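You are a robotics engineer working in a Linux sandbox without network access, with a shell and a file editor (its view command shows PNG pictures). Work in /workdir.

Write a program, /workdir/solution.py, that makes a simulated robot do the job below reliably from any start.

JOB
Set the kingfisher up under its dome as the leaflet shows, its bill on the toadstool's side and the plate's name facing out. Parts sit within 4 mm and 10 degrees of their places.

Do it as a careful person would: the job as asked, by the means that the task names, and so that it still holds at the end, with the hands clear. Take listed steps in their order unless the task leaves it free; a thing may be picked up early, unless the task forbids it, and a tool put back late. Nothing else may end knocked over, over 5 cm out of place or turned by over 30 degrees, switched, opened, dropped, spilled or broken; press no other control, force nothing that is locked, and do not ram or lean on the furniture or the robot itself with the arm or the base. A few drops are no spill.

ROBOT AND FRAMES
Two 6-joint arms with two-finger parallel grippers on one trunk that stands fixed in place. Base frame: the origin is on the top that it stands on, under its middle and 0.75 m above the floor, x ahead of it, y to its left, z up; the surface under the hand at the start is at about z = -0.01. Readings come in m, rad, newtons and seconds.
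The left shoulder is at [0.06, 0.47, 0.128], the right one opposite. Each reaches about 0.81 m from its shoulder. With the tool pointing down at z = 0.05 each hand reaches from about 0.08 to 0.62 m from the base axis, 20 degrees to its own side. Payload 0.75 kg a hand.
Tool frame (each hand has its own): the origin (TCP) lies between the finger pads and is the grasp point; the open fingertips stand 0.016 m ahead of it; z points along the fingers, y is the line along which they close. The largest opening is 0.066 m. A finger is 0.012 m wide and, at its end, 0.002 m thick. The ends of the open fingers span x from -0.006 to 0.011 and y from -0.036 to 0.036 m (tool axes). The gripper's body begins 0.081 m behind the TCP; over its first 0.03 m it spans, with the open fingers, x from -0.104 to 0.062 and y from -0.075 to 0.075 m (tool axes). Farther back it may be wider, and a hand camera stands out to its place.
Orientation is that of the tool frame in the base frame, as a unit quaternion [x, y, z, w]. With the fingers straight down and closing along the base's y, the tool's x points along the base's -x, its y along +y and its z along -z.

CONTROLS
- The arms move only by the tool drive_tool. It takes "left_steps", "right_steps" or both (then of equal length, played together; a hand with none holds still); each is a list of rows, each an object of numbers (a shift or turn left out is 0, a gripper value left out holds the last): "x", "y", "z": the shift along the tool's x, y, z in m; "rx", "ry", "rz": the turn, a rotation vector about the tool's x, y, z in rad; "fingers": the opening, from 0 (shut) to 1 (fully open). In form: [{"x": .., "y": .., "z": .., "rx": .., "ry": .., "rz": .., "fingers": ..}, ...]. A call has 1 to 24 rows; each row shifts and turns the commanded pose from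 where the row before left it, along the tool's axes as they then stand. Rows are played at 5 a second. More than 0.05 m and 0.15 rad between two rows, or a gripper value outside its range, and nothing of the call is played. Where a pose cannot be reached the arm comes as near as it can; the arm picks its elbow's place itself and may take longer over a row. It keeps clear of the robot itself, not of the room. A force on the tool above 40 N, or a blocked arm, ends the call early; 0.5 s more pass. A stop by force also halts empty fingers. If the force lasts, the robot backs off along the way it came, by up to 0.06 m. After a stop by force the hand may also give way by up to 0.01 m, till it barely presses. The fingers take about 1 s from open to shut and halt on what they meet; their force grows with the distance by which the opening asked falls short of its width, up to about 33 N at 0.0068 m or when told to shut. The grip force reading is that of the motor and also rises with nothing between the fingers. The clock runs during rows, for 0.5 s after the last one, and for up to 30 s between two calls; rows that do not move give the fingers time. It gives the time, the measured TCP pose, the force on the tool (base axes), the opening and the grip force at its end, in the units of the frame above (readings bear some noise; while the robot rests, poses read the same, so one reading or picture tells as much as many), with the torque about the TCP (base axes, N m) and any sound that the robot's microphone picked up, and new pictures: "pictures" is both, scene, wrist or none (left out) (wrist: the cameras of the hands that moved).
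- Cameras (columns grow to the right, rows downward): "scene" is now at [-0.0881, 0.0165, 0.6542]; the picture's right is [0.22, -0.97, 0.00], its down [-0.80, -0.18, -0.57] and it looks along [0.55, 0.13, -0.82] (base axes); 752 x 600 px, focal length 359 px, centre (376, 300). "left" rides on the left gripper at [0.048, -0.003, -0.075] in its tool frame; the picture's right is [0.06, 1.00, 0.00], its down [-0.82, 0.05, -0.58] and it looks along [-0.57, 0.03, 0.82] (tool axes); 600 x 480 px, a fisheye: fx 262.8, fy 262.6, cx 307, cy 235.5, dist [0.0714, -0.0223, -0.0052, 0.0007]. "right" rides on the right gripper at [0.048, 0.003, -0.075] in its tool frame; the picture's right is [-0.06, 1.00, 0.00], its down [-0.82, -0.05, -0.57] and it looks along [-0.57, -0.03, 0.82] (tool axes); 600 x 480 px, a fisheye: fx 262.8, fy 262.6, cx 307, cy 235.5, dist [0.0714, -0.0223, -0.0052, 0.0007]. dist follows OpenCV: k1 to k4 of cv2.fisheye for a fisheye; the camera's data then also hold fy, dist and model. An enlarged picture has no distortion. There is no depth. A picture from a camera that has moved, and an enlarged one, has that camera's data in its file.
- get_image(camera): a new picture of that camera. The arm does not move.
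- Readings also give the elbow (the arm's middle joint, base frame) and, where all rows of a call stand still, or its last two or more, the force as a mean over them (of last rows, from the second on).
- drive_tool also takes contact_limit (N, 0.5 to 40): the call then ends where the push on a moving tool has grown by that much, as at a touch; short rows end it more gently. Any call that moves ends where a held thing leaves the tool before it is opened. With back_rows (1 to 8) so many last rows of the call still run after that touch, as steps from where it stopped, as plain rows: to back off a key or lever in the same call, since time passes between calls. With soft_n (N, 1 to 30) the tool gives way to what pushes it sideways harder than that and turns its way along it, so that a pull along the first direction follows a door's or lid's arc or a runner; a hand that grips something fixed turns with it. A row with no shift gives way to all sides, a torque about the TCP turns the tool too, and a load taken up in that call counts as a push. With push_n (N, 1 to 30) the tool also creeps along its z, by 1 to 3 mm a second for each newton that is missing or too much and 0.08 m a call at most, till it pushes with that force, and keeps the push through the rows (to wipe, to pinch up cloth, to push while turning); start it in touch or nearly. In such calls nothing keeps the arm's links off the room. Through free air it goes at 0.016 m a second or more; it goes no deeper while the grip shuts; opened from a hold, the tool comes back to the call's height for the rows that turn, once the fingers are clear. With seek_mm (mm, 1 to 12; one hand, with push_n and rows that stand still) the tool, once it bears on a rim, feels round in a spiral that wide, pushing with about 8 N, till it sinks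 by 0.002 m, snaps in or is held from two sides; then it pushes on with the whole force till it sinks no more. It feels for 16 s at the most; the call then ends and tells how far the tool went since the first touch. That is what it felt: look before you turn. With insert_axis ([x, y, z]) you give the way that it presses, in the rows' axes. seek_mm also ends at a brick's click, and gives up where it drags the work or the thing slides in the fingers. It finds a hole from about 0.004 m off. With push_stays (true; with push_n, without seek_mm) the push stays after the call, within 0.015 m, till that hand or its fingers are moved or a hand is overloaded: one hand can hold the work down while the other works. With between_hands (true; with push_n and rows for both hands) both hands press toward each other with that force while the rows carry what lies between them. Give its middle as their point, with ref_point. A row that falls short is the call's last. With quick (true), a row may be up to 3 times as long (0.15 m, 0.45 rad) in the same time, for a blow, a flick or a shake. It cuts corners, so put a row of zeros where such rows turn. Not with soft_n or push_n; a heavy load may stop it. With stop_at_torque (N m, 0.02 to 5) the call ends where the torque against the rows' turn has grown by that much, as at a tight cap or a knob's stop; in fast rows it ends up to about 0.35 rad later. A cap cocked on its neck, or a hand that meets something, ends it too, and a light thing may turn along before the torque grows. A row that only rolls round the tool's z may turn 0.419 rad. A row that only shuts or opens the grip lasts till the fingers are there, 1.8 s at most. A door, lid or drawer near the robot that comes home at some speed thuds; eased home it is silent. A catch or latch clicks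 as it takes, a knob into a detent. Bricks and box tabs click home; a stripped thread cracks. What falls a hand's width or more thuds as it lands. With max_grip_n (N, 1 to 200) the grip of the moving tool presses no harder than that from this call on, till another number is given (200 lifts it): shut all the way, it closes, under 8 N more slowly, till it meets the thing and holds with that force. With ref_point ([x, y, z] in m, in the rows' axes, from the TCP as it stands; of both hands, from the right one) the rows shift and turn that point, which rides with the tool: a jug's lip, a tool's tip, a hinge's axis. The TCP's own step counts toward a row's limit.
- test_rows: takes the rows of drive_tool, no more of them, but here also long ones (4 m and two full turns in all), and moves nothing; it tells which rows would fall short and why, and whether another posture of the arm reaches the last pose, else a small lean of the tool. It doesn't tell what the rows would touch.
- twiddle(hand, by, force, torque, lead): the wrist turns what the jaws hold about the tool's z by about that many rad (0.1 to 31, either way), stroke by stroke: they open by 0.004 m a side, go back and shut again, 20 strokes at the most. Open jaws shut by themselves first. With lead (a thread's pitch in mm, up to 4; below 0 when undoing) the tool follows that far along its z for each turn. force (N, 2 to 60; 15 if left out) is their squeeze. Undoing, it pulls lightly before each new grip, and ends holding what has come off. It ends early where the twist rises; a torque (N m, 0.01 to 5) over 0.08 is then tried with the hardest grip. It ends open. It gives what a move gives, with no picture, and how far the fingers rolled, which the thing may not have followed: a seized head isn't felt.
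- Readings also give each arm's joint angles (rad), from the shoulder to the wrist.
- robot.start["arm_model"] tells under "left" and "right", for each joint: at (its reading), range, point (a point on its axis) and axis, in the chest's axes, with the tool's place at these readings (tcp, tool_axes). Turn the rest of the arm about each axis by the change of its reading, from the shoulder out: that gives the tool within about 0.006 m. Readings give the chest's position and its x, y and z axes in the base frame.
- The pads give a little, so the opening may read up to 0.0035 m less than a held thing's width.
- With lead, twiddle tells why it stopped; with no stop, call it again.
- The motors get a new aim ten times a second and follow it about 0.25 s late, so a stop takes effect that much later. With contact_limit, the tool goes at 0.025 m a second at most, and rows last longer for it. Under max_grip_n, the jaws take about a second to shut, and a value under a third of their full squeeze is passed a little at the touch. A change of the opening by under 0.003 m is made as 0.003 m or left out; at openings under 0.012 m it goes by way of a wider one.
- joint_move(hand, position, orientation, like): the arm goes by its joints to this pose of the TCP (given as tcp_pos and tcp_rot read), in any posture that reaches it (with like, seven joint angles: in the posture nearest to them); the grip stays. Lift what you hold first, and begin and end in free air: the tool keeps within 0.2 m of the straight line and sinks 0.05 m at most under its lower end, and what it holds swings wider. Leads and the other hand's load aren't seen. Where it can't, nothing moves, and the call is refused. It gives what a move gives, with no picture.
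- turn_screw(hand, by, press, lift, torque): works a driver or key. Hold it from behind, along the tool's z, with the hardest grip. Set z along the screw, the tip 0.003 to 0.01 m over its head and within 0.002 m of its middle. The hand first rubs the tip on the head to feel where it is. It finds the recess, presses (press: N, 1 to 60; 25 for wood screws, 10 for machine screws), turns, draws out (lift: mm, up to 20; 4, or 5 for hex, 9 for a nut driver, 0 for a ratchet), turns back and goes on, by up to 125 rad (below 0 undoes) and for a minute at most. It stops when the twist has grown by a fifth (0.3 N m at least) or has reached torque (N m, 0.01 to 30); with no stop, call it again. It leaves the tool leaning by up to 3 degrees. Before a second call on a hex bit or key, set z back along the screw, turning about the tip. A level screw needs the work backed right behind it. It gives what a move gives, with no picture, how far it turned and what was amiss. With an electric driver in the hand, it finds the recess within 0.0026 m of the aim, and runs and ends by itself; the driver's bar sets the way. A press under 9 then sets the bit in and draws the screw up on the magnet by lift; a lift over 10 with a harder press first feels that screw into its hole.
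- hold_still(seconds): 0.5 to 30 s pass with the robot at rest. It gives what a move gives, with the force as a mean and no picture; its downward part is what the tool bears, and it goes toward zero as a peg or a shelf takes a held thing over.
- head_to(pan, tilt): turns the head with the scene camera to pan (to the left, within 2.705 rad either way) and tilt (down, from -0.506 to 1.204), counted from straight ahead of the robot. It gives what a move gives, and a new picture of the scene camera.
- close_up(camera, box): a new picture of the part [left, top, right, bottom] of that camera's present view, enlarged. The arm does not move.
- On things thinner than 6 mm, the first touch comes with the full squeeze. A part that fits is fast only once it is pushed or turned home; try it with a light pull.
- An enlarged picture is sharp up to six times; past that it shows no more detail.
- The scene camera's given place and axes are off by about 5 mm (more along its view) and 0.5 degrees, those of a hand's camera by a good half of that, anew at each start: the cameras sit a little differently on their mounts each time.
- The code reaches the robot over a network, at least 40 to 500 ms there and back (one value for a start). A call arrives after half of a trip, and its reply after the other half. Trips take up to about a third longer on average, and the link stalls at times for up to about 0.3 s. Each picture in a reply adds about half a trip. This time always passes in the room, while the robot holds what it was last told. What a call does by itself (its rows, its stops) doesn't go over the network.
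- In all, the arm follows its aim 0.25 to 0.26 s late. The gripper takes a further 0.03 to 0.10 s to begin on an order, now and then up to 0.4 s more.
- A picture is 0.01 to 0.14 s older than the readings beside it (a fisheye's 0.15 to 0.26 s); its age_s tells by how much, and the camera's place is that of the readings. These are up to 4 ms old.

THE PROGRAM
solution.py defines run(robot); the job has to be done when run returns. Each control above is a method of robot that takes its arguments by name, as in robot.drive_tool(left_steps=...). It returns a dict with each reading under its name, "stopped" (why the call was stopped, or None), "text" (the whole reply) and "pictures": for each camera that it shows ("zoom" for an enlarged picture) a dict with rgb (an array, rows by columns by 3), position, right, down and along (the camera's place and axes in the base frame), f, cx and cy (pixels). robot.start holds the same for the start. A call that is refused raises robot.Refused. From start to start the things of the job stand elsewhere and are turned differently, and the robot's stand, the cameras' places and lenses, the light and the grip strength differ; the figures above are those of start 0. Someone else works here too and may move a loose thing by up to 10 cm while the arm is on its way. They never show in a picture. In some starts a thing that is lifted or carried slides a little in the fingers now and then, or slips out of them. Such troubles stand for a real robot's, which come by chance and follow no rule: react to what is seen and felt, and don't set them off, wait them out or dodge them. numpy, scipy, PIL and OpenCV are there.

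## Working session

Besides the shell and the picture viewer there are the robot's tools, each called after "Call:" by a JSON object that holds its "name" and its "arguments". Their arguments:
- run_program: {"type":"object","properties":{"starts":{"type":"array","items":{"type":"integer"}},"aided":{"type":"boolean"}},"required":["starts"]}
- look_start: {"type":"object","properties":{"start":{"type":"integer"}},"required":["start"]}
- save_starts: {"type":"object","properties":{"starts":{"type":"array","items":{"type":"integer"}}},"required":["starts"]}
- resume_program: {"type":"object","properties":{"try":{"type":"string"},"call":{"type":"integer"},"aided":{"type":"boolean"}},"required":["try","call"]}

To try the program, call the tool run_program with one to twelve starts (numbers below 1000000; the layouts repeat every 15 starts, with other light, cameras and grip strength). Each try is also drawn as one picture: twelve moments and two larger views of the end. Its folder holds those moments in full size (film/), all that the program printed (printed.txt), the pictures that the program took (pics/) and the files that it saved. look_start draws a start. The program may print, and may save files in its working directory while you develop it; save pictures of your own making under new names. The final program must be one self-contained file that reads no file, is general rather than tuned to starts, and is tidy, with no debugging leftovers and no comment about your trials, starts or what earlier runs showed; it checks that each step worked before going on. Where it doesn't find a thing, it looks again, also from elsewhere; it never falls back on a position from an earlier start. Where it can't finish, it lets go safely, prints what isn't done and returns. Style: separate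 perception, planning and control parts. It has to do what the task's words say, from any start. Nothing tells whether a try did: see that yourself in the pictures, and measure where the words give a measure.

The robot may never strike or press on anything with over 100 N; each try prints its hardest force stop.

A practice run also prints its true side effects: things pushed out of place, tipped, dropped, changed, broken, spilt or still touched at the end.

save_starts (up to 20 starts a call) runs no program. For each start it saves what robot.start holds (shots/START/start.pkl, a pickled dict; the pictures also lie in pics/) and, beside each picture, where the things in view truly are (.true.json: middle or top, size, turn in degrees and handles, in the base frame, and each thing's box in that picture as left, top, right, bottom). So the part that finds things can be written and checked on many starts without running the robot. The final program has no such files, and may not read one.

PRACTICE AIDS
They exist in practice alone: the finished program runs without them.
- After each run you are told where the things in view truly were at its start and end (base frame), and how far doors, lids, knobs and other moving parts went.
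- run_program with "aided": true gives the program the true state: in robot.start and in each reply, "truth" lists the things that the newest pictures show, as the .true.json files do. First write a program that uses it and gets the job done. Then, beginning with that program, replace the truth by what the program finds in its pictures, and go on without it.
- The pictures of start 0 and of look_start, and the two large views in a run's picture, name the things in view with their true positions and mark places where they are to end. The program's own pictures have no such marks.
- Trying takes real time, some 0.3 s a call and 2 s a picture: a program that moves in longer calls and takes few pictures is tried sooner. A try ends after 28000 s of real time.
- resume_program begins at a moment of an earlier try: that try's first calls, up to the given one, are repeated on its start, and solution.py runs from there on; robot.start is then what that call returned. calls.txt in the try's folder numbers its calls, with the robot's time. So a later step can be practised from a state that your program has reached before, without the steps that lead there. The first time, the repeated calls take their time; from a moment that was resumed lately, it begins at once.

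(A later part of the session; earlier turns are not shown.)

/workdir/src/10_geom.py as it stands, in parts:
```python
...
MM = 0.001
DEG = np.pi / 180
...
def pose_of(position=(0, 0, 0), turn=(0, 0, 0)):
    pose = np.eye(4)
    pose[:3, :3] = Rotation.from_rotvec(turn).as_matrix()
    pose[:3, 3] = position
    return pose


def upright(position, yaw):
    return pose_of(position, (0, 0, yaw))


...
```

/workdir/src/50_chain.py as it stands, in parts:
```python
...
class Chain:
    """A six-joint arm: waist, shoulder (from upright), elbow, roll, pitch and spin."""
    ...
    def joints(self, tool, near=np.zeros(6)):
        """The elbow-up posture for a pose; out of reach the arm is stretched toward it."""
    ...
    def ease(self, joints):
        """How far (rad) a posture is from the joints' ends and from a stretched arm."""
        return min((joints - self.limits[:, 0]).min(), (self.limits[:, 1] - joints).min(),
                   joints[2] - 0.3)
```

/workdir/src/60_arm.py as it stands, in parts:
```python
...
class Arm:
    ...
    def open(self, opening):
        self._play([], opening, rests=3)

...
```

```bash
cd /workdir && cat dev/base.py dev/build.py dev/devlog.py dev/draw.py dev/mont.py; echo ------; cat dev/exlib.py dev/exp1.py
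```

```text
import glob,json,pickle,os,sys
sys.path.insert(0,'/workdir/dev')
from mont import mont
from build import source
open('/workdir/tmp/_all.py','w').write(source());exec(compile(source(),'/workdir/tmp/_all.py','exec'))
def log(*a,level=1): print(*a)
def snap(*a): pass
np.set_printoptions(suppress=True,precision=2,linewidth=200)
def loadpic(p):
    p=p.replace('.png','');j=json.load(open(p+'.json'));j['rgb']=cv2.imread(p+'.png')[...,::-1].copy();return j
def campose(j):
    T=np.eye(4);T[:3,:3]=Rotation.from_matrix(np.c_[j['right'],j['down'],j['along']]).as_matrix();T[:3,3]=j['position'];return T
def loadview(p):
    j=loadpic(p);v=View(j,Body('cam',None,campose(j)));v.given=campose(j);v.path=p;return v
exec(open('/workdir/dev/draw.py').read())
def d6(a,b): d=difference(a,b);return np.r_[d[:3]/MM,d[3:]/DEG]
import glob,re,sys
def source(dev=True):
    s=''.join(open(f).read() for f in sorted(glob.glob('/workdir/src/*.py')))
    s=re.sub(r'\{\{\w+=([-\d.]+)\}\}',r'\1',s)
    if not dev: return ''.join(l for l in s.splitlines(True) if not l.rstrip().endswith('# DEV')).rstrip()+'\n'
    return s+'\n'+open('/workdir/dev/draw.py').read()+open('/workdir/dev/devlog.py').read()
if __name__=='__main__':
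    a=sys.argv[1:]
    if a==['final']: s=source(False)
    else: s=source()+''.join(open(f).read() for f in a)+'\n_run=run\ndef run(robot): _run(Spy(robot))\n'
    open('/workdir/solution.py','w').write(s);compile(s,'solution.py','exec')
import pickle as _pk, os as _os, time as _time
np.set_printoptions(suppress=True, precision=1, linewidth=220)
_LOG = None
def log(*a, level=1):
    global _LOG
    if _LOG is None: _LOG = open('log.txt', 'w')
    print(('' if level == 1 else '~') + f'[{_ST["n"]} {_ST["t"]:.0f}s]', *[f'{x:.2f}' if isinstance(x, float) else x for x in a], file=_LOG, flush=True)
_ST = dict(n=0, t=0.0, snap=0, truth=None)
class Spy:
    def __init__(s, robot): s._r = robot; s.start = robot.start; s.Refused = robot.Refused
    def __getattr__(s, name):
        def f(**k):
            _ST['n'] += 1
            r = getattr(s._r, name)(**k)
            _ST['t'] = r.get('t', _ST['t'])
            if r.get('truth'): _ST['truth'] = r['truth']
            extra = {a: b for a, b in r.items() if not a.startswith(('left_', 'right_', 'chest', 'head', 'left joints', 'right joints')) and a not in ('text', 't', 'pictures', 'truth') and 'times;' not in a and b is not None}
            if extra: log('REPLY', name, extra)
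            return r
        return f
def snap(tag, views, traces, bodies=()):
    _os.makedirs('snap', exist_ok=True)
    n = f'snap/{_ST["n"]:04d}_{tag.replace(" ", "_")}'
    ims = [draw(v, traces) for v in views]
    cv2.imwrite(n + '.jpg', np.hstack([cv2.resize(i, (int(i.shape[1] * 600 / i.shape[0]), 600)) for i in ims]), [1, 88])
    _pk.dump(dict(views=[dict(jpg=cv2.imencode('.jpg', np.clip(v.rgb, 0, 255).astype(np.uint8), [1, 97, cv2.IMWRITE_JPEG_SAMPLING_FACTOR, cv2.IMWRITE_JPEG_SAMPLING_FACTOR_444])[1], f=v.f, cx=v.centre[0] + .5, cy=v.centre[1] + .5, pose=v.camera.pose, name=v.camera.name) for v in views],
                  bodies=[(b.name, b.pose) for b in bodies]), open(n + '.pkl', 'wb'))
def d6(a, b=np.eye(4)): d = difference(a, b); return np.r_[d[:3] / MM, d[3:] / DEG]
def draw(view,traces,scale=1,crop=None,gain=1.0):
    im=np.clip(255*(view.rgb[...,::-1]*gain/255)**0.8,0,255).astype(np.uint8)
    im=cv2.resize(im,None,fx=scale,fy=scale,interpolation=cv2.INTER_CUBIC)
    for t in traces:
        if t.view is not view: continue
        px=view.project(apply(t.body.pose,t.points));w=t.pulls(1.5)[1] if hasattr(t,'scores') else np.ones(len(px))
        for p,k in zip(px,w):
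            x,y=((p+0.5)*scale-0.5).astype(int)
            if 0<=x<im.shape[1]-1 and 0<=y<im.shape[0]-1: im[y:y+2,x:x+2]=(255,255,0) if k>0.4 else (255,0,255)
    if crop is not None: im=im[int(crop[1]*scale):int(crop[3]*scale),int(crop[0]*scale):int(crop[2]*scale)]
    return im
import sys,cv2,numpy as np
def mont(ims,cols,w=None,out='tmp/m.png',labels=None):
    ims=[cv2.imread(i) if isinstance(i,str) else i for i in ims]
    w=w or ims[0].shape[1]
    h=int(ims[0].shape[0]*w/ims[0].shape[1])
    ims=[cv2.resize(i,(w,h),interpolation=cv2.INTER_AREA) for i in ims]
    if labels:
        for i,l in zip(ims,labels): cv2.putText(i,str(l),(3,14),0,0.45,(0,255,255),1)
    while len(ims)%cols: ims.append(np.zeros_like(ims[0]))
    cv2.imwrite(out,np.vstack([np.hstack(ims[i:i+cols]) for i in range(0,len(ims),cols)]))
if __name__=='__main__':
    mont(sys.argv[3:],int(sys.argv[1]),int(sys.argv[2]),labels=[s.split('/')[-1] for s in sys.argv[3:]])
------
import numpy as np, pickle, os
from scipy.spatial.transform import Rotation as Rot
def T_(R,p):
    T=np.eye(4);T[:3,:3]=R;T[:3,3]=p;return T
def pose(r,h): return T_(Rot.from_quat(r[h+'_tcp_rot']).as_matrix(),r[h+'_tcp_pos'])
def tool(p,yaw,tilt):
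    # yaw: heading the camera looks along (deg); tilt: lean of fingers toward the heading
    R=Rot.from_euler('z',yaw,degrees=True)*Rot.from_euler('y',180-tilt,degrees=True)
    return T_(R.as_matrix(),p)
class Ex:
    def __init__(s,robot):
        s.r=robot;s.last=robot.start;s.cmd={h:pose(robot.start,h) for h in('left','right')};s.log=[];s.n=0
    def call(s,name,**k):
        r=getattr(s.r,name)(**k);s.n+=1
        if 'left_tcp_pos' in r: s.last=r
        s.log.append((s.n,name,k,{a:b for a,b in r.items() if a!='pictures'},{h:c.copy() for h,c in s.cmd.items()}))
        return r
    def err(s,h):
        M=pose(s.last,h);C=s.cmd[h]
        return np.round((M[:3,3]-C[:3,3])*1000,1),np.round(np.degrees(Rot.from_matrix(M[:3,:3]@C[:3,:3].T).as_rotvec()),2)
    def go(s,h,T,f=None,step=0.03,still=0,**k):
        A=s.cmd[h];d=T[:3,3]-A[:3,3];w=Rot.from_matrix(A[:3,:3].T@T[:3,:3]).as_rotvec()
        n=int(max(1,np.ceil(np.linalg.norm(d)/step),np.ceil(np.linalg.norm(w)/0.13)))
        rows=[]
        for i in range(n):
            R=A[:3,:3]@Rot.from_rotvec(w*i/n).as_matrix()
            row=dict(zip(('x','y','z','rx','ry','rz'),map(float,np.r_[R.T@d/n,w/n])))
            if f is not None: row['fingers']=f
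            rows.append(row)
        rows+=[{'x':0.}]*still
        s.cmd[h]=T.copy()
        for i in range(0,len(rows),24):
            r=s.call('drive_tool',**{h+'_steps':rows[i:i+24]},**k)
        print(s.n,h[0],np.round(T[:3,3]*1000,1),*s.err(h),r[h+'_contact_force'],r[h+'_opening'],r['stopped'] or '')
        return r
    def shift(s,h,d,**k):
        T=s.cmd[h].copy();T[:3,3]+=d;return s.go(h,T,**k)
    def jm(s,h,T,**k):
        r=s.call('joint_move',hand=h,position=[float(v) for v in T[:3,3]],orientation=[float(v) for v in Rot.from_matrix(T[:3,:3]).as_quat()],**k)
        s.cmd[h]=T.copy();print(s.n,'jm',*s.err(h),r[h+'_joint angles'],r['stopped']);return r
    def zoom_scene(s,p,half=63):
        c=s.r.start['pictures']['scene'];d=np.array(p)-c['position'];z=d@c['along']
        u=c['cx']+c['f']*(d@c['right'])/z;v=c['cy']+c['f']*(d@c['down'])/z
        return s.call('close_up',camera='scene',box=[int(max(0,u-half)),int(max(0,v-half*.8)),int(min(752,u+half)),int(min(600,v+half*.8))])
    def save(s): pickle.dump(s.log,open('log.pkl','wb'))
PAD=np.array([2.5,0,9])*MM
def grasp(point,heading,tilt):
    T=upright(np.array(point)*MM,heading*DEG)@pose_of(turn=(0,np.pi-tilt*DEG,0));return T@pose_of(-PAD)
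def run(robot):
    scene=Camera(robot,'scene');hand=Hand(robot,'left');arm=Arm(robot,hand)
    rh=Hand(robot,'right');ra=Arm(robot,rh)
    arm.reset(grasp((320,540,250),0,-15))
    v=hand.camera.view_of(apply(hand.pose,np.array([(0,-45,25),(0,45,25),(0,0,-30)])*MM))
    tr=fit([v],hand.fingers,[],[Belief(hand.camera,3,.2)],(40,20,10,5,3));log('fingers',support(tr,hand.fingers[0]),hand.camera.local[:3,3]/MM);snap('f',[v],tr)
    pl=Body('plinth',plinth_shape(),upright([.335,.099,.02],-94*DEG));g=Body('gblock',block_shape(85,25),upright([.306,.312,.014],-109*DEG));b=Body('bblock',block_shape(105,30),upright([.156,.271,.014],-101*DEG))
    mk=lambda n,s,x,h:Body(n,s,pose_of((x*MM,0,0)),h)
    st,bi,pt=mk('stump',stump_shape(),-75,b),mk('bird',bird_shape(),0,b),mk('plate',plate_shape(),75,b)
    r1,r2,td=mk('bulrush',bulrush_shape(),-60,g),mk('bulrush',bulrush_shape(),0,g),mk('toadstool',toadstool_shape(),60,g)
    bi.local=pose_of((0,0,0),(0,-4*DEG,0))
    ALL=[pl,g,b,st,bi,pt,r1,r2,td]+hand.bodies()
    for h in (pl,g,b):
        v=scene.view_of(apply(h.pose,h.shape.corners));tr=fit([v],[h],ALL,[Belief(h,10,(.5,.5,3))],(40,20,10,5,3));log(h.name,support(tr,h),d6(h.pose))
    def look(host,part,tag,wide=False,extra=[]):
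        pts=np.vstack([apply(part.pose,part.shape.corners),apply(host.pose,host.shape.corners)])
        vs=[hand.camera.view_of(pts,15),scene.view_of(pts)]
        fit(vs[1:],[host],ALL,[Belief(host,(3,3,.1),(.05,.05,2))],(12,6,3))
        fit(vs[:1],[host],ALL,[Belief(hand,8,3)],(50,25,12,6) if wide else (16,8))
        tr=fit(vs,[host,part]+extra,ALL,[Belief(hand,3,1),Belief(part,2,3)]+[Belief(e,.3,1) for e in extra],(12,6,4,3))
        log(part.name,tag,'sup',np.array([support(tr,x,v) for x in (host,part) for v in vs])*100,'part',d6(inverse(host.pose)@part.pose),'inhand',d6(inverse(hand.pose)@part.pose@G),'corr',d6(hand.local),'open',hand.opening/MM,arm.reply['left_contact_force'])
        snap(part.name+'_'+tag,vs,tr,ALL)
    def goto(T,op=None):
        a=hand.pose.copy();a[2,3]=max(a[2,3],.24);c=T.copy();c[2,3]=max(c[2,3],.24)
        arm.move(a,0.025);arm.swing([arm.posture_for(c)],op);arm.move(T,0.025)
    for part,pnt,hd,tilt,w,seat,F in ((st,(0,0,23),38.6,5,30,(6,0,0),20),(r1,(0,0,84),60,25,13,(26,36,0),15),(r2,(0,0,84),60,25,13,(-22,36,0),15),(td,(0,0,23),60,30,24,(-20,-38,0),15),(bi,(-20.5,0,59.5),35,25,21,(6,0,32),15),(pt,(0,0,11),90,30,46,(0,-78.5,-7),15)):
        host=part.rides_on;G=grasp(pnt,hd,tilt);back=lambda d:pose_of((0,0,-d*MM))
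        goto(part.pose@G@back(50),min(.066,(w+24)*MM));look(host,part,'hover',True)
        arm.settle(part.pose@G@back(20));look(host,part,'near')
        arm.settle(part.pose@G);look(host,part,'at')
        arm.settle(part.pose@G)
        arm.grip(F);look(host,part,'grip');part.ride_on(hand);P0=hand.pose
        arm.move(raised(P0,.008),.002);look(host,part,'lift8')
        arm.move(raised(P0,.03),.004);look(host,part,'lift30')
        S=pl.pose@pose_of(np.array(seat)*MM);ex=[st] if part is bi else []
        tgt=lambda h:(st.pose@pose_of(UP*.032) if part is bi else pl.pose@pose_of(np.array(seat)*MM))@pose_of(UP*h*MM)@inverse(part.local)
        goto(tgt(50));look(pl,part,'over',True,ex)
        D=9 if part is pt else 15
        for h in (D+12,D+4,D+2,D-4,D-8,0,-1):
            arm.settle(tgt(h),apply(part.local,(0,0,-D*MM)),tries=4 if h>D else 1,stride=.003);look(pl,part,f'h{h}',False,ex)
        part.ride_on(pl);arm.open(hand.opening+.012);look(pl,part,'open',False,ex)
        arm.move(hand.pose@back(45));look(pl,part,'back',False,ex)
```

```bash
cd /workdir && cat dev/pm.py | head -70; ls runs runs/006_start0 runs/006_start0/snap | head -120 | tr '\n' ' '
```

```text
from base import *
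import base
base.TONE_TOLERANCE=np.array([0.2,0.05,0.1])
base.COLOURS=dict(wood=((3.7,5.6),(.2,.55),(-.9,-.35)),moss=((3.2,5),(-.2,.05),(-1.3,-.5)),ebony=((2.5,4.2),(0.02,.35),(-.4,0)),hole=((0,3.3),(-.2,.4),(-.8,.1)),
 bark=((2.9,4.5),(.15,.5),(-.7,-.2)),stem=((3,4.7),(-.15,.15),(-1.6,-.6)),cap=((3,5.2),(.7,2),(-.6,.1)),cream=((3.8,5.6),(.1,.4),(-.6,-.15)),brass=((3,5.4),(.1,.65),(-2,-.7)),blue=((3,5),(-1.5,-.25),(-.2,.4)))
P=dict(R0=92,z0=-23,R1=89,z1=-10,R2=88,zt=-6,Rm=60,hd=-1.5,mx=6,my=0,mw=7.5,mh=5,b1x=-20,b1y=36,b2x=26,b2y=34,br=2.7,tx=-22,ty=-36,tr=3.5,sy=-78,sw=15.5,sh=2.3,
 colR=5,colH=3,stemR=2.2,headR=6.5,h0=60,h1=90,h2=93,h2r=3,sx=0,
 s0=6,s1=4.5,capz0=17,capr0=9,capz1=21,capr1=12,capz2=25,capr2=11.6,capr3=9.3,capr4=5,capz5=33.5)
def plinth(p):
    return Shape([turned([(p['R0'],-30),(p['R0'],p['z0'])],'ebony',sides=48),turned([(p['R1'],p['z0']),(p['R1'],p['z1']),(p['R2'],p['zt'])],'ebony',sides=48),
      turned([(p['Rm'],p['zt']),(p['Rm'],0)],'moss',sides=24)],
      [Hole(oblong(p['mw'],p['mh'],p['hd'],(p['mx'],p['my']))),Hole(ring(p['br'],p['hd'],at=(p['b1x'],p['b1y']))),Hole(ring(p['br'],p['hd'],at=(p['b2x'],p['b2y']))),Hole(ring(p['tr'],p['hd'],at=(p['tx'],p['ty']))),Hole(oblong(p['sw'],p['sh'],p['zt']+p['hd'],(p['sx'],p['sy'])))],margin=-0.3)
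def ortho(v,pose,x0,x1,y0,y1,s,plane='xy',z=0,grid=10,gamma=0.6):
    X,Y=np.meshgrid(np.arange(x0,x1,1/s),np.arange(y1,y0,-1/s));Z=np.full_like(X,z)
    Pn=dict(xy=(X,Y,Z),xz=(X,Z,Y),yz=(Z,X,Y))[plane]
    px=v.project(apply(pose,np.stack(Pn,-1)*MM)).astype(np.float32)
    im=cv2.remap(v.rgb,px,None,cv2.INTER_CUBIC);im=(255*(np.clip(im,0,255)/255)**gamma).astype(np.uint8)[...,::-1].copy()
    if grid:
        for x in range(int(np.ceil(x0/grid))*grid,int(x1),grid):
            cv2.putText(im,str(x),(int((x-x0)*s)-6,im.shape[0]-3),0,0.33,(255,255,255))
            for y in range(int(np.ceil(y0/grid))*grid,int(y1),grid):
                cv2.drawMarker(im,(int(round((x-x0)*s)),int(round((y1-y)*s))),(255,255,0),0,3)
                if x-grid<x0: cv2.putText(im,str(y),(0,int((y1-y)*s)+3),0,0.33,(255,255,255))
    return im
from scipy.spatial import cKDTree
_oi=Edges.__init__
def _ni(self,starts,ends,*a):
    _oi(self,starts,ends,*a)
    spans=ends-starts;spacing=max(0.5*MM,np.ptp(starts,axis=0).max()/80);counts=np.ceil(length(spans)/spacing).astype(int)
    e=np.repeat(np.arange(len(spans)),counts);self._s=starts[e];self._e=ends[e];self._t=np.concatenate([(np.arange(n)+.5)/n for n in counts])
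Edges.__init__=_ni
def corners_of(sh): return [s.corners for s in sh.solids if s.colour]+[h.corners for h in sh.holes]
def shapefit(obs,beliefs,P,keys,reaches,sig=2.0):
    """obs: list of (view, traced, others); bodies with .make are parametric"""
    free=[b.body for b in beliefs];P0=dict(P)
    bodies={id(b):b for _,t,o in obs for b in t+o}.values()
    for reach in reaches:
        D={}
        for mk in {b.make for b in bodies if hasattr(b,'make')}:
            sh=mk(P);c0=corners_of(sh);used=set()
            class Spy(dict):
                def __getitem__(s,k): used.add(k);return P[k]
            mk(Spy())
            D[mk]=(sh,c0,{k:[(a-b)/0.01 for a,b in zip(corners_of(mk({**P,k:P[k]+0.01})),c0)] for k in keys if k in used})
        for b in bodies:
            if hasattr(b,'make'): b.shape=D[b.make][0]
        trs=[Trace(v,b,t+o) for v,t,o in obs for b in t];trs=[t for t in trs if len(t.points)]
        for t in trs:
            t.search(reach);t.dp=np.zeros((len(t.points),3,len(keys)))
            if hasattr(t.body,'make'):
                sh,c0,dc=D[t.body.make]
                for g in np.unique(t.group):
                    m=t.group==g;E=sh.traced[g];i=cKDTree(E.points).query(t.points[m])[1];kd=cKDTree(c0[g])
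                    a=kd.query(E._s[i])[1];b=kd.query(E._e[i])[1];tt=E._t[i][:,None]
                    for k in dc: t.dp[m,:,keys.index(k)]=dc[k][g][a]*(1-tt)+dc[k][g][b]*tt
        n=6*len(free)
        for blur in np.geomspace(0.6*reach,max(0.2*reach,0.8),8):
            N=np.zeros((n+len(keys),)*2);r=np.zeros(n+len(keys))
            for t in trs:
                pull,w=t.pulls(blur);fr=[i for i,b in enumerate(free) if b in t.body.chain() or b in t.view.camera.chain()]
                cam=t.view.camera;ro=cam.rides_on;cam.ride_on(None);own=t.slopes([t.body])[:,:3]@t.body.pose[:3,:3];cam.ride_on(ro)
                if cam in t.body.chain():
                    own=t.slopes([t.body])[:,:3]@t.body.pose[:3,:3]
                S=np.einsum('ni,nik->nk',own,t.dp)
                if fr: S=np.c_[t.slopes([free[i] for i in fr]),S]
                ix=np.array([6*i+j for i in fr for j in range(6)]+list(range(n,n+len(keys))),int)
                W=S.T*w/(0.5+blur)**2;N[np.ix_(ix,ix)]+=W@S;r[ix]+=W@pull
            for i,b in enumerate(beliefs):
                e,S=b.terms();s=slice(6*i,6*i+6);N[s,s]+=S.T@S;r[s]-=S.T@e
            for i,k in enumerate(keys): N[n+i,n+i]+=1/sig**2;r[n+i]-=(P[k]-P0[k])/sig**2
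runs: 002_start0 003_start0 004_start0 005_start0 005_start1 005_start3 006_start0 007_start0  runs/006_start0: calls.txt film film.png log.txt pics printed.txt snap solution.py  runs/006_start0/snap: 0002_f.jpg 0002_f.pkl 0010_stump_hover.jpg 0010_stump_hover.pkl 0016_stump_near.jpg 0016_stump_near.pkl 0022_stump_at.jpg 0022_stump_at.pkl 0026_stump_grip.jpg 0026_stump_grip.pkl 0029_stump_lift8.jpg 0029_stump_lift8.pkl 0032_stump_lift30.jpg 0032_stump_lift30.pkl 0037_stump_over.jpg 0037_stump_over.pkl 0043_stump_h27.jpg 0043_stump_h27.pkl 0049_stump_h19.jpg 0049_stump_h19.pkl 0055_stump_h17.jpg 0055_stump_h17.pkl 0058_stump_h11.jpg 0058_stump_h11.pkl 0061_stump_h7.jpg 0061_stump_h7.pkl 0064_stump_h0.jpg 0064_stump_h0.pkl 0067_stump_h-1.jpg 0067_stump_h-1.pkl 0070_stump_open.jpg 0070_stump_open.pkl 0073_stump_back.jpg 0073_stump_back.pkl 0078_bulrush_hover.jpg 0078_bulrush_hover.pkl 0084_bulrush_near.jpg 0084_bulrush_near.pkl 0090_bulrush_at.jpg 0090_bulrush_at.pkl 0095_bulrush_grip.jpg 0095_bulrush_grip.pkl 0098_bulrush_lift8.jpg 0098_bulrush_lift8.pkl 0101_bulrush_lift30.jpg 0101_bulrush_lift30.pkl 0106_bulrush_over.jpg 0106_bulrush_over.pkl 0112_bulrush_h27.jpg 0112_bulrush_h27.pkl 0118_bulrush_h19.jpg 0118_bulrush_h19.pkl 0124_bulrush_h17.jpg 0124_bulrush_h17.pkl 0127_bulrush_h11.jpg 0127_bulrush_h11.pkl 0130_bulrush_h7.jpg 0130_bulrush_h7.pkl 0133_bulrush_h0.jpg 0133_bulrush_h0.pkl 0136_bulrush_h-1.jpg 0136_bulrush_h-1.pkl 0139_bulrush_open.jpg 0139_bulrush_open.pkl 0142_bulrush_back.jpg 0142_bulrush_back.pkl 0147_bulrush_hover.jpg 0147_bulrush_hover.pkl 0153_bulrush_near.jpg 0153_bulrush_near.pkl 0159_bulrush_at.jpg 0159_bulrush_at.pkl 0166_bulrush_grip.jpg 0166_bulrush_grip.pkl 0169_bulrush_lift8.jpg 0169_bulrush_lift8.pkl 0172_bulrush_lift30.jpg 0172_bulrush_lift30.pkl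 0177_bulrush_over.jpg 0177_bulrush_over.pkl 0183_bulrush_h27.jpg 0183_bulrush_h27.pkl 0189_bulrush_h19.jpg 0189_bulrush_h19.pkl 0195_bulrush_h17.jpg 0195_bulrush_h17.pkl 0198_bulrush_h11.jpg 0198_bulrush_h11.pkl 0201_bulrush_h7.jpg 0201_bulrush_h7.pkl 0204_bulrush_h0.jpg 0204_bulrush_h0.pkl 0207_bulrush_h-1.jpg 0207_bulrush_h-1.pkl 0210_bulrush_open.jpg 0210_bulrush_open.pkl 0213_bulrush_back.jpg 0213_bulrush_back.pkl 0218_toadstool_hover.jpg 
```

View /workdir/start0/pics/000_scene.png

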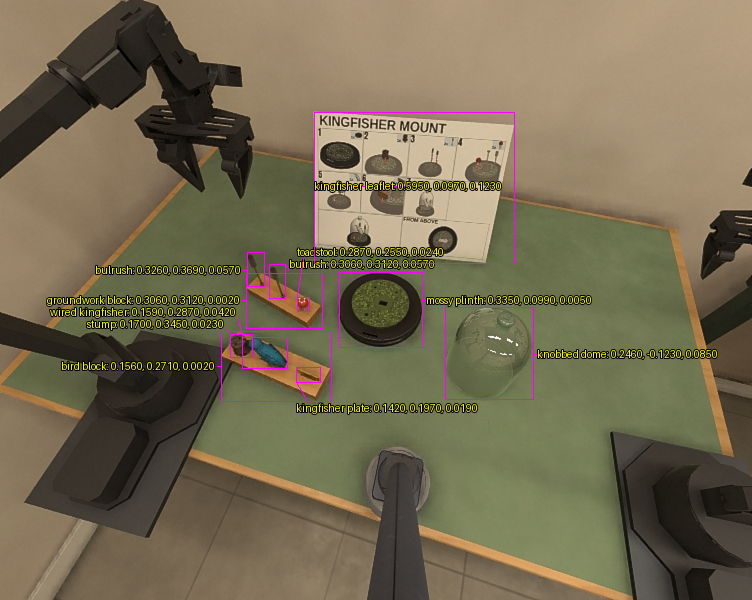

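```bash
cd /workdir && ls shots/0 shots/0/pics && python3 -c "
import json
j=json.load(open('shots/0/pics/000_scene.true.json'))
print(json.dumps(j)[:2500])
" ; python3 dev/mont.py 4 480 $(for i in 1 2 3 4 5 6 7 8 9 10 11 12; do echo shots/$i/pics/000_scene.png; done)
```

```text
shots/0:
pics
start.pkl

shots/0/pics:
000_left.json
000_left.png
000_left.true.json
000_right.json
000_right.png
000_right.true.json
000_scene.json
000_scene.png
000_scene.true.json
{"time_s": 0.0, "things": [{"name": "stump", "centre": [0.17, 0.345, 0.023], "size": [0.03, 0.03, 0.047], "yaw": -101.0, "tilt": 0, "foot_top_z": [-0.001, 0.046], "box": [230, 334, 252, 357]}, {"name": "bulrush", "centre": [0.326, 0.369, 0.057], "size": [0.013, 0.013, 0.116], "yaw": -109.0, "tilt": 0, "foot_top_z": [-0.001, 0.115], "box": [247, 252, 264, 286]}, {"name": "bulrush", "centre": [0.306, 0.312, 0.057], "size": [0.013, 0.013, 0.116], "yaw": -109.0, "tilt": 0, "foot_top_z": [-0.001, 0.115], "box": [269, 264, 285, 298]}, {"name": "toadstool", "centre": [0.287, 0.255, 0.024], "size": [0.024, 0.024, 0.049], "yaw": -109.0, "tilt": 0, "foot_top_z": [-0.001, 0.048], "box": [297, 297, 309, 311]}, {"name": "wired kingfisher", "centre": [0.159, 0.287, 0.042], "size": [0.079, 0.028, 0.085], "yaw": -101.0, "tilt": 4, "foot_top_z": [-0.004, 0.087], "box": [242, 337, 287, 368]}, {"name": "kingfisher plate", "centre": [0.142, 0.197, 0.019], "size": [0.046, 0.004, 0.027], "yaw": -101.0, "tilt": 0, "foot_top_z": [0.005, 0.032], "box": [296, 367, 320, 382]}, {"name": "knobbed dome", "centre": [0.246, -0.123, 0.085], "size": [0.136, 0.136, 0.189], "yaw": -120.0, "tilt": 0, "foot_top_z": [-0.01, 0.179], "box": [445, 307, 533, 399]}, {"name": "groundwork block", "centre": [0.306, 0.312, 0.002], "size": [0.17, 0.05, 0.024], "yaw":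 -109.0, "tilt": 0, "foot_top_z": [-0.01, 0.014], "box": [246, 273, 322, 328]}, {"name": "bird block", "centre": [0.156, 0.271, 0.002], "size": [0.21, 0.06, 0.024], "yaw": -101.0, "tilt": 0, "foot_top_z": [-0.01, 0.014], "box": [221, 331, 331, 401]}, {"name": "mossy plinth", "centre": [0.335, 0.099, 0.005], "size": [0.184, 0.184, 0.03], "yaw": -94.0, "tilt": 0, "foot_top_z": [-0.01, 0.02], "box": [339, 272, 422, 347]}, {"name": "kingfisher leaflet", "centre": [0.595, 0.097, 0.123], "size": [0.42, 0.193, 0.265], "yaw": -84.0, "tilt": 0, "foot_top_z": [-0.01, 0.255], "box": [314, 112, 514, 263]}]}
```

View /workdir/tmp/m.png

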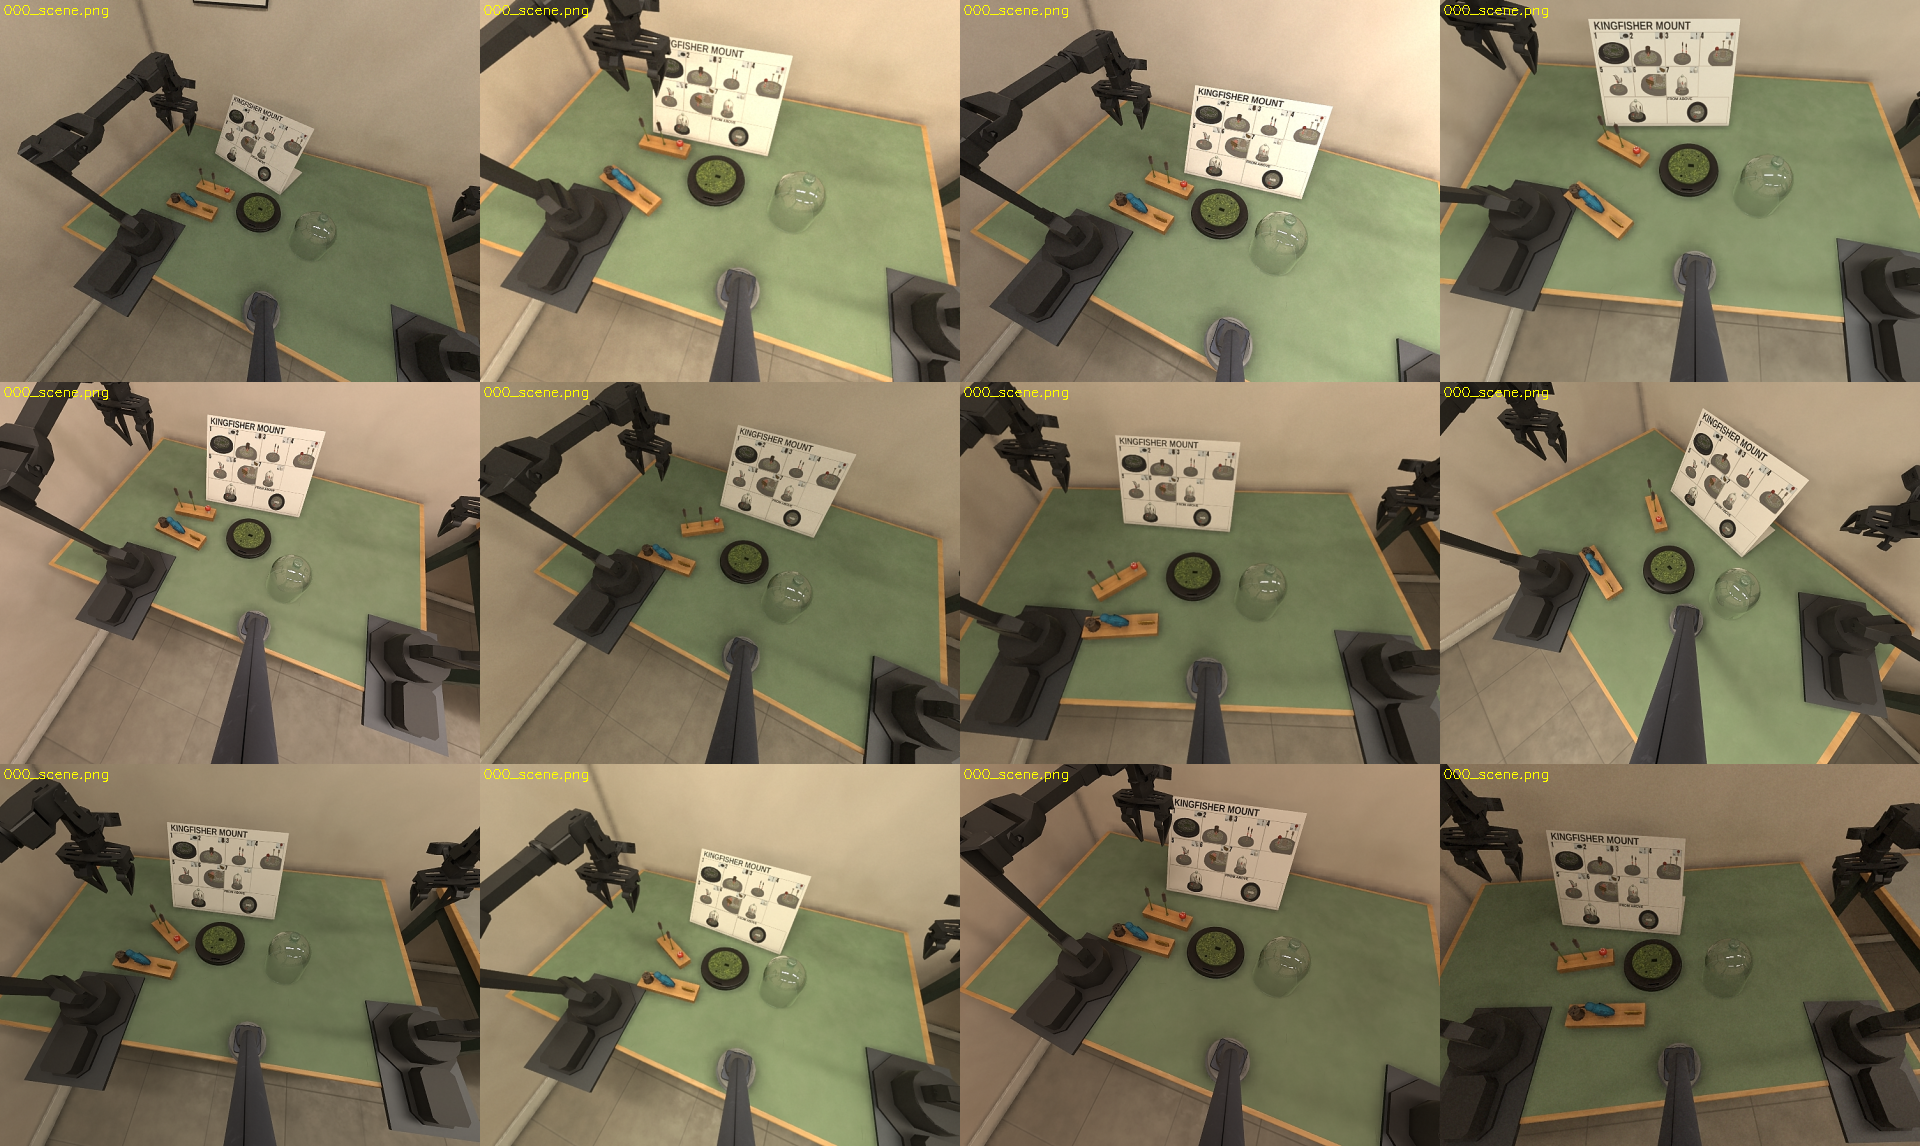

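```bash
cd /workdir && ls runs/007_start0/snap | grep jpg | tr '\n' ' '; ls runs/006_start0/snap | grep -E 'bird|plate' | grep jpg | tr '\n' ' '; cat dev/exp2.py | sed -n 28,59p; sed -n 70,100p dev/pm.py
```

```text
0002_f.jpg 0103_bird_hover.jpg 0107_bird_at.jpg 0115_bird_lift30.jpg 0119_w.jpg 0120_wf.jpg 0121_s.jpg 0124_r.jpg 0125_s.jpg 0287_bird_hover.jpg 0293_bird_near.jpg 0299_bird_at.jpg 0304_bird_grip.jpg 0307_bird_lift8.jpg 0310_bird_lift30.jpg 0315_bird_over.jpg 0320_bird_h27.jpg 0326_bird_h19.jpg 0332_bird_h17.jpg 0335_bird_h11.jpg 0338_bird_h7.jpg 0341_bird_h0.jpg 0344_bird_h-1.jpg 0347_bird_open.jpg 0350_bird_back.jpg 0355_plate_hover.jpg 0361_plate_near.jpg 0367_plate_at.jpg 0374_plate_grip.jpg 0377_plate_lift8.jpg 0380_plate_lift30.jpg 0385_plate_over.jpg 0391_plate_h21.jpg 0397_plate_h13.jpg 0402_plate_h11.jpg 0405_plate_h5.jpg 0408_plate_h1.jpg 0411_plate_h0.jpg 0414_plate_h-1.jpg 0417_plate_open.jpg 0420_plate_back.jpg         arm.move(a,0.025);arm.swing([arm.posture_for(c)],op);arm.move(T,0.025)
    rng=np.random.default_rng(0);out=[]
    T=pl.pose@grasp((0,0,100),45,25);goto(T)
    for i in range(90):
        q0=hand.joints.copy();dq=np.zeros(6)
        tgt=arm.posture_for(T)+rng.normal(0,.004,6);m=rng.random(6)<.5;dq[m]=(tgt-q0)[m]
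        c0=arm.chain.joints(arm.command,q0)
        arm._play(arm._commands([q0+dq]),rests=1 if i<60 else 3);out.append((q0,dq,c0,arm.chain.joints(arm.command,q0),hand.joints.copy(),*arm._friction(q0)))
    _pk.dump(out,open('small.pkl','wb'))
    back=lambda d:pose_of((0,0,-d*MM))
    part=bi;host=b;G=grasp((-19,0,57),0,15)
    goto(part.pose@G@back(40),.045);look(host,part,'hover',True)
    arm.settle(part.pose@G,tries=2);look(host,part,'at');arm.settle(part.pose@G)
    arm.grip(15);part.ride_on(hand);P0=hand.pose;log(hand.opening/MM)
    arm.move(raised(P0,.03),.003);look(host,part,'lift30')
    rb=rh.bodies()
    B=upright((.30,.03,.25),-90*DEG);goto(B@inverse(bi.local))
    def zz(tag,cam,pts):
        v=cam.view_of(pts,10);tr=fit([v],[bi],ALL,[],(3,));snap(tag,[v],tr,ALL)
    feet=lambda:apply(bi.pose,np.array(list(itertools.product((-14,14),(-14,14),(-20,15))))*MM)
    body=lambda:apply(bi.pose,bi.shape.corners)
    zz('w',hand.camera,body());zz('wf',hand.camera,feet());zz('s',scene,body())
    for hd,tl,yw in ((65,90,-90),(65,90,-25),(65,90,10),(65,65,-25)):
        B=upright((.30,.03,.27),yw*DEG);arm.move(B@inverse(bi.local),.02)
        R=grasp((0,0,0),hd,tl);R[:3,3]=B[:3,3]+UP*.02-R[:3,:3]@np.array([.025,0,.085]);ra.reset(R)
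        zz('r',rh.camera,body());zz('s',scene,body())
    arm.move(upright((.25,.25,.27),-90*DEG)@inverse(bi.local),.03)
    dm=Body('dome',dome_shape(),upright((.249,-.118,-.015),0))
    for tl,d in ((60,60),(90,80),(90,30),(50,20)):
        ra.reset(dm.pose@grasp((0,0,185),62,tl)@back(d))
        for pts in (dm.shape.corners,dm.shape.solids[1].corners*(2.5,2.5,1)):
            v=rh.camera.view_of(apply(dm.pose,pts),20);snap('dome',[v],fit([v],[dm],rb,[],(3,)),[dm]+rb)
            for i,k in enumerate(keys): N[n+i,n+i]+=1/sig**2;r[n+i]-=(P[k]-P0[k])/sig**2
            x=np.linalg.solve(N,r)
            for b,s in sorted(zip(free,x[:n].reshape(-1,6)),key=lambda p:-len(p[0].chain())): b.pose=nudged(b.pose,s[:3],s[3:])
            for i,k in enumerate(keys): P[k]+=x[n+i]
            for t in trs: t.points=t.points+t.dp@x[n:]
    sd=np.sqrt(np.diag(np.linalg.inv(N)))[n:]
    print(', '.join(f'{k}={P[k]:.2f}'+('?' if s>0.3 else '') for k,s in zip(keys,sd)))
    return trs
def pbody(name,make,pose,on=None):
    b=Body(name,make(P),pose,on);b.make=make;return b
MOUNT=np.eye(4);MOUNT[:3,:3]=Rotation.from_euler('ZXY',[86.58,-35.05,-0.03],degrees=True).as_matrix();MOUNT[:3,3]=np.array([47.75,-2.85,-75.5])*MM
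base.COLOURS['finger']=((0,4.0),(-.1,.2),(-.5,0.05))
P.update(fx0=-4,fx1=6,fx2=4,fz0=16,fy0=0,ft=2,gx0=-14,gx1=16,gx2=14,gy0=1,gy1=22)
def mkf(s):
    return lambda p: Shape([Solid(np.array([(p['fx0'],p['fy0'],p['fz0']),(p['fx1'],p['fy0'],16),(p['fx0'],p['ft'],p['fz0']),(p['fx1'],p['ft'],16),
        (p['gx0'],p['gy0'],-30),(p['gx1'],p['gy0'],-30),(p['gx0'],p['gy1'],-30),(p['gx1'],p['gy1'],-30)])*[1,s,1],'finger')],margin=1)
FL,FR=mkf(1),mkf(-1)
def undist(c,f=500,cx=300,cy=250):
    K=np.array([[c['f'],0,c['cx']-.5],[0,c['fy'],c['cy']-.5],[0,0,1]]);N=np.array([[f,0,cx-.5],[0,f,cy-.5],[0,0,1.]])
    m=cv2.fisheye.initUndistortRectifyMap(K,np.array(c['dist']),np.eye(3),N,(600,500),cv2.CV_32FC1)
    return dict(rgb=cv2.remap(c['rgb'],*m,cv2.INTER_CUBIC),f=f,cx=cx,cy=cy)
def mkf(s):
    def mk(p):
        base_=[(p['gx0'],p['gy0'],-30),(p['gx1'],p['gy0'],-30),(p['gx0']+3,p['gy1'],-30),(p['gx2'],p['gy1'],-30)]
        return Shape([Solid(np.array([(p['fx0'],p['fy0'],p['fz0']),(p['fx1'],p['fy0'],p['fz1']),(p['fx0'],p['ft'],p['fz0']),(p['fx1'],p['ft'],p['fz1'])]+base_)*[1,s,1],'finger'),
          Solid(np.array([(x,y,-29.5) for x,y,z in base_]+[(x,y,-65) for x in (-22,24) for y in (4,30)])*[1,s,1])],margin=1)
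    return mk
FL,FR=mkf(1),mkf(-1);P.update(fz1=16,gy0=2.5,gx1=15,gx2=14)
P.update(fx0=-4,fx1=6,fy0=0,ft=1.2,gx0=-19.5,gx1=15.3,gx2=16.4,gy0=4,gy1=18)
P.update(fx0=-2.39, fx1=7.60, fz0=16.21, fy0=-0.16, ft=1.23, gx0=-18.82, gx2=17.60, gy0=4.37, gy1=19.05)
P.update(z0=-26.36, R1=89.11, z1=-9.06, R2=87.74, zt=-7.02, Rm=61.85, hd=-1.08, mx=5.93, mw=8.33, mh=5.27, b1x=-22.02, b1y=35.80, b2x=25.96, b2y=35.79, br=2.21, tx=-20.03, ty=-38.11, tr=3.26, sy=-78.40, sw=15.73, sh=2.77)
```

```bash
cd /workdir && cat > tmp/k.py <<'E'
import sys;sys.path.insert(0,'dev')
from base import *
s=pickle.load(open('shots/0/start.pkl','rb'))
PAD=np.array([2.5,0,9])*MM
def grasp(point,heading,tilt):
    T=upright(np.array(point)*MM,heading*DEG)@pose_of(turn=(0,np.pi-tilt*DEG,0));return T@pose_of(-PAD)
for side in ('left','right'):
    c=Chain(s['arm_model'][side],s['chest position']);print(c.limits.T,c.upper,c.fore,c.hand,c.shoulder)
c=Chain(s['arm_model']['left'],s['chest position'])
for tl in (-35,-45,-55,-70):
  for p in ((246,-123,171),(246,-123,330),(335,99,330),(335,99,194),(280,156,330),(280,156,194)):
    hd=np.degrees(np.arctan2(p[1]-470,p[0]-60))+180
    q=c.joints(grasp(p,hd+15,tl));print(tl,p,q,round(c.ease(q),2))
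E
python3 tmp/k.py
```

```text
[[-3.05 -1.62 -0.16 -3.05 -1.83 -3.05]
 [ 3.05  1.42  2.91  3.05  2.2   3.05]] 0.3058724570797443 0.30001674953242197 0.19980553045398922 [0.06 0.47 0.13]
[[-3.05 -1.62 -0.16 -3.05 -1.83 -3.05]
 [ 3.05  1.42  2.91  3.05  2.2   3.05]] 0.30590908780224235 0.2999634977793131 0.19981221183901646 [ 0.06 -0.47  0.13]
-35 (246, -123, 171) [-1.33  0.73  0.88  0.23  0.95  2.74] 0.32
-35 (246, -123, 330) [-1.33  0.94  0.    0.18  1.62  2.88] -0.3
-35 (335, 99, 330) [-1.02  0.18  1.16  0.21  1.23  2.78] 0.28
-35 (335, 99, 194) [-1.02  0.17  1.62  0.28  0.79  2.65] 0.41
-35 (280, 156, 330) [-1.08 -0.08  1.43  0.23  1.23  2.75] 0.31
-35 (280, 156, 194) [-1.08 -0.08  1.88  0.31  0.79  2.61] 0.45
-45 (246, -123, 171) [-1.35  0.64  1.11  0.39  0.67  2.58] 0.48
-45 (246, -123, 330) [-1.35  0.73  0.43  0.25  1.24  2.81] 0.13
-45 (335, 99, 330) [-1.05  0.07  1.35  0.32  0.99  2.68] 0.37
-45 (335, 99, 194) [-1.05  0.11  1.77  0.51  0.57  2.42] 0.63
-45 (280, 156, 330) [-1.12 -0.18  1.59  0.35  1.02  2.64] 0.41
-45 (280, 156, 194) [-1.12 -0.14  2.02  0.54  0.59  2.37] 0.69
-55 (246, -123, 171) [-1.37  0.6   1.29  0.75  0.44  2.23] 0.82
-55 (246, -123, 330) [-1.37  0.56  0.8   0.38  0.88  2.68] 0.37
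-55 (335, 99, 330) [-1.08 -0.    1.53  0.5   0.76  2.52] 0.53
-55 (335, 99, 194) [-1.08  0.08  1.91  0.98  0.41  1.96] 1.0
-55 (280, 156, 330) [-1.16 -0.26  1.75  0.53  0.82  2.48] 0.57
-55 (280, 156, 194) [-1.16 -0.18  2.15  0.99  0.46  1.92] 0.76
-70 (246, -123, 171) [-1.39  0.59  1.48 -1.26 -0.37 -2.04] 0.83
-70 (246, -123, 330) [-1.39  0.45  1.13  0.81  0.5   2.26] 0.79
-70 (335, 99, 330) [-1.12 -0.07  1.76  1.03  0.49  2.01] 1.05
-70 (335, 99, 194) [-1.12  0.09  2.08 -1.12 -0.47 -2.23] 0.83
-70 (280, 156, 330) [-1.22 -0.33  1.96  1.01  0.58  2.02] 0.95
-70 (280, 156, 194) [-1.22 -0.16  2.32 -1.23 -0.52 -2.16] 0.59
```

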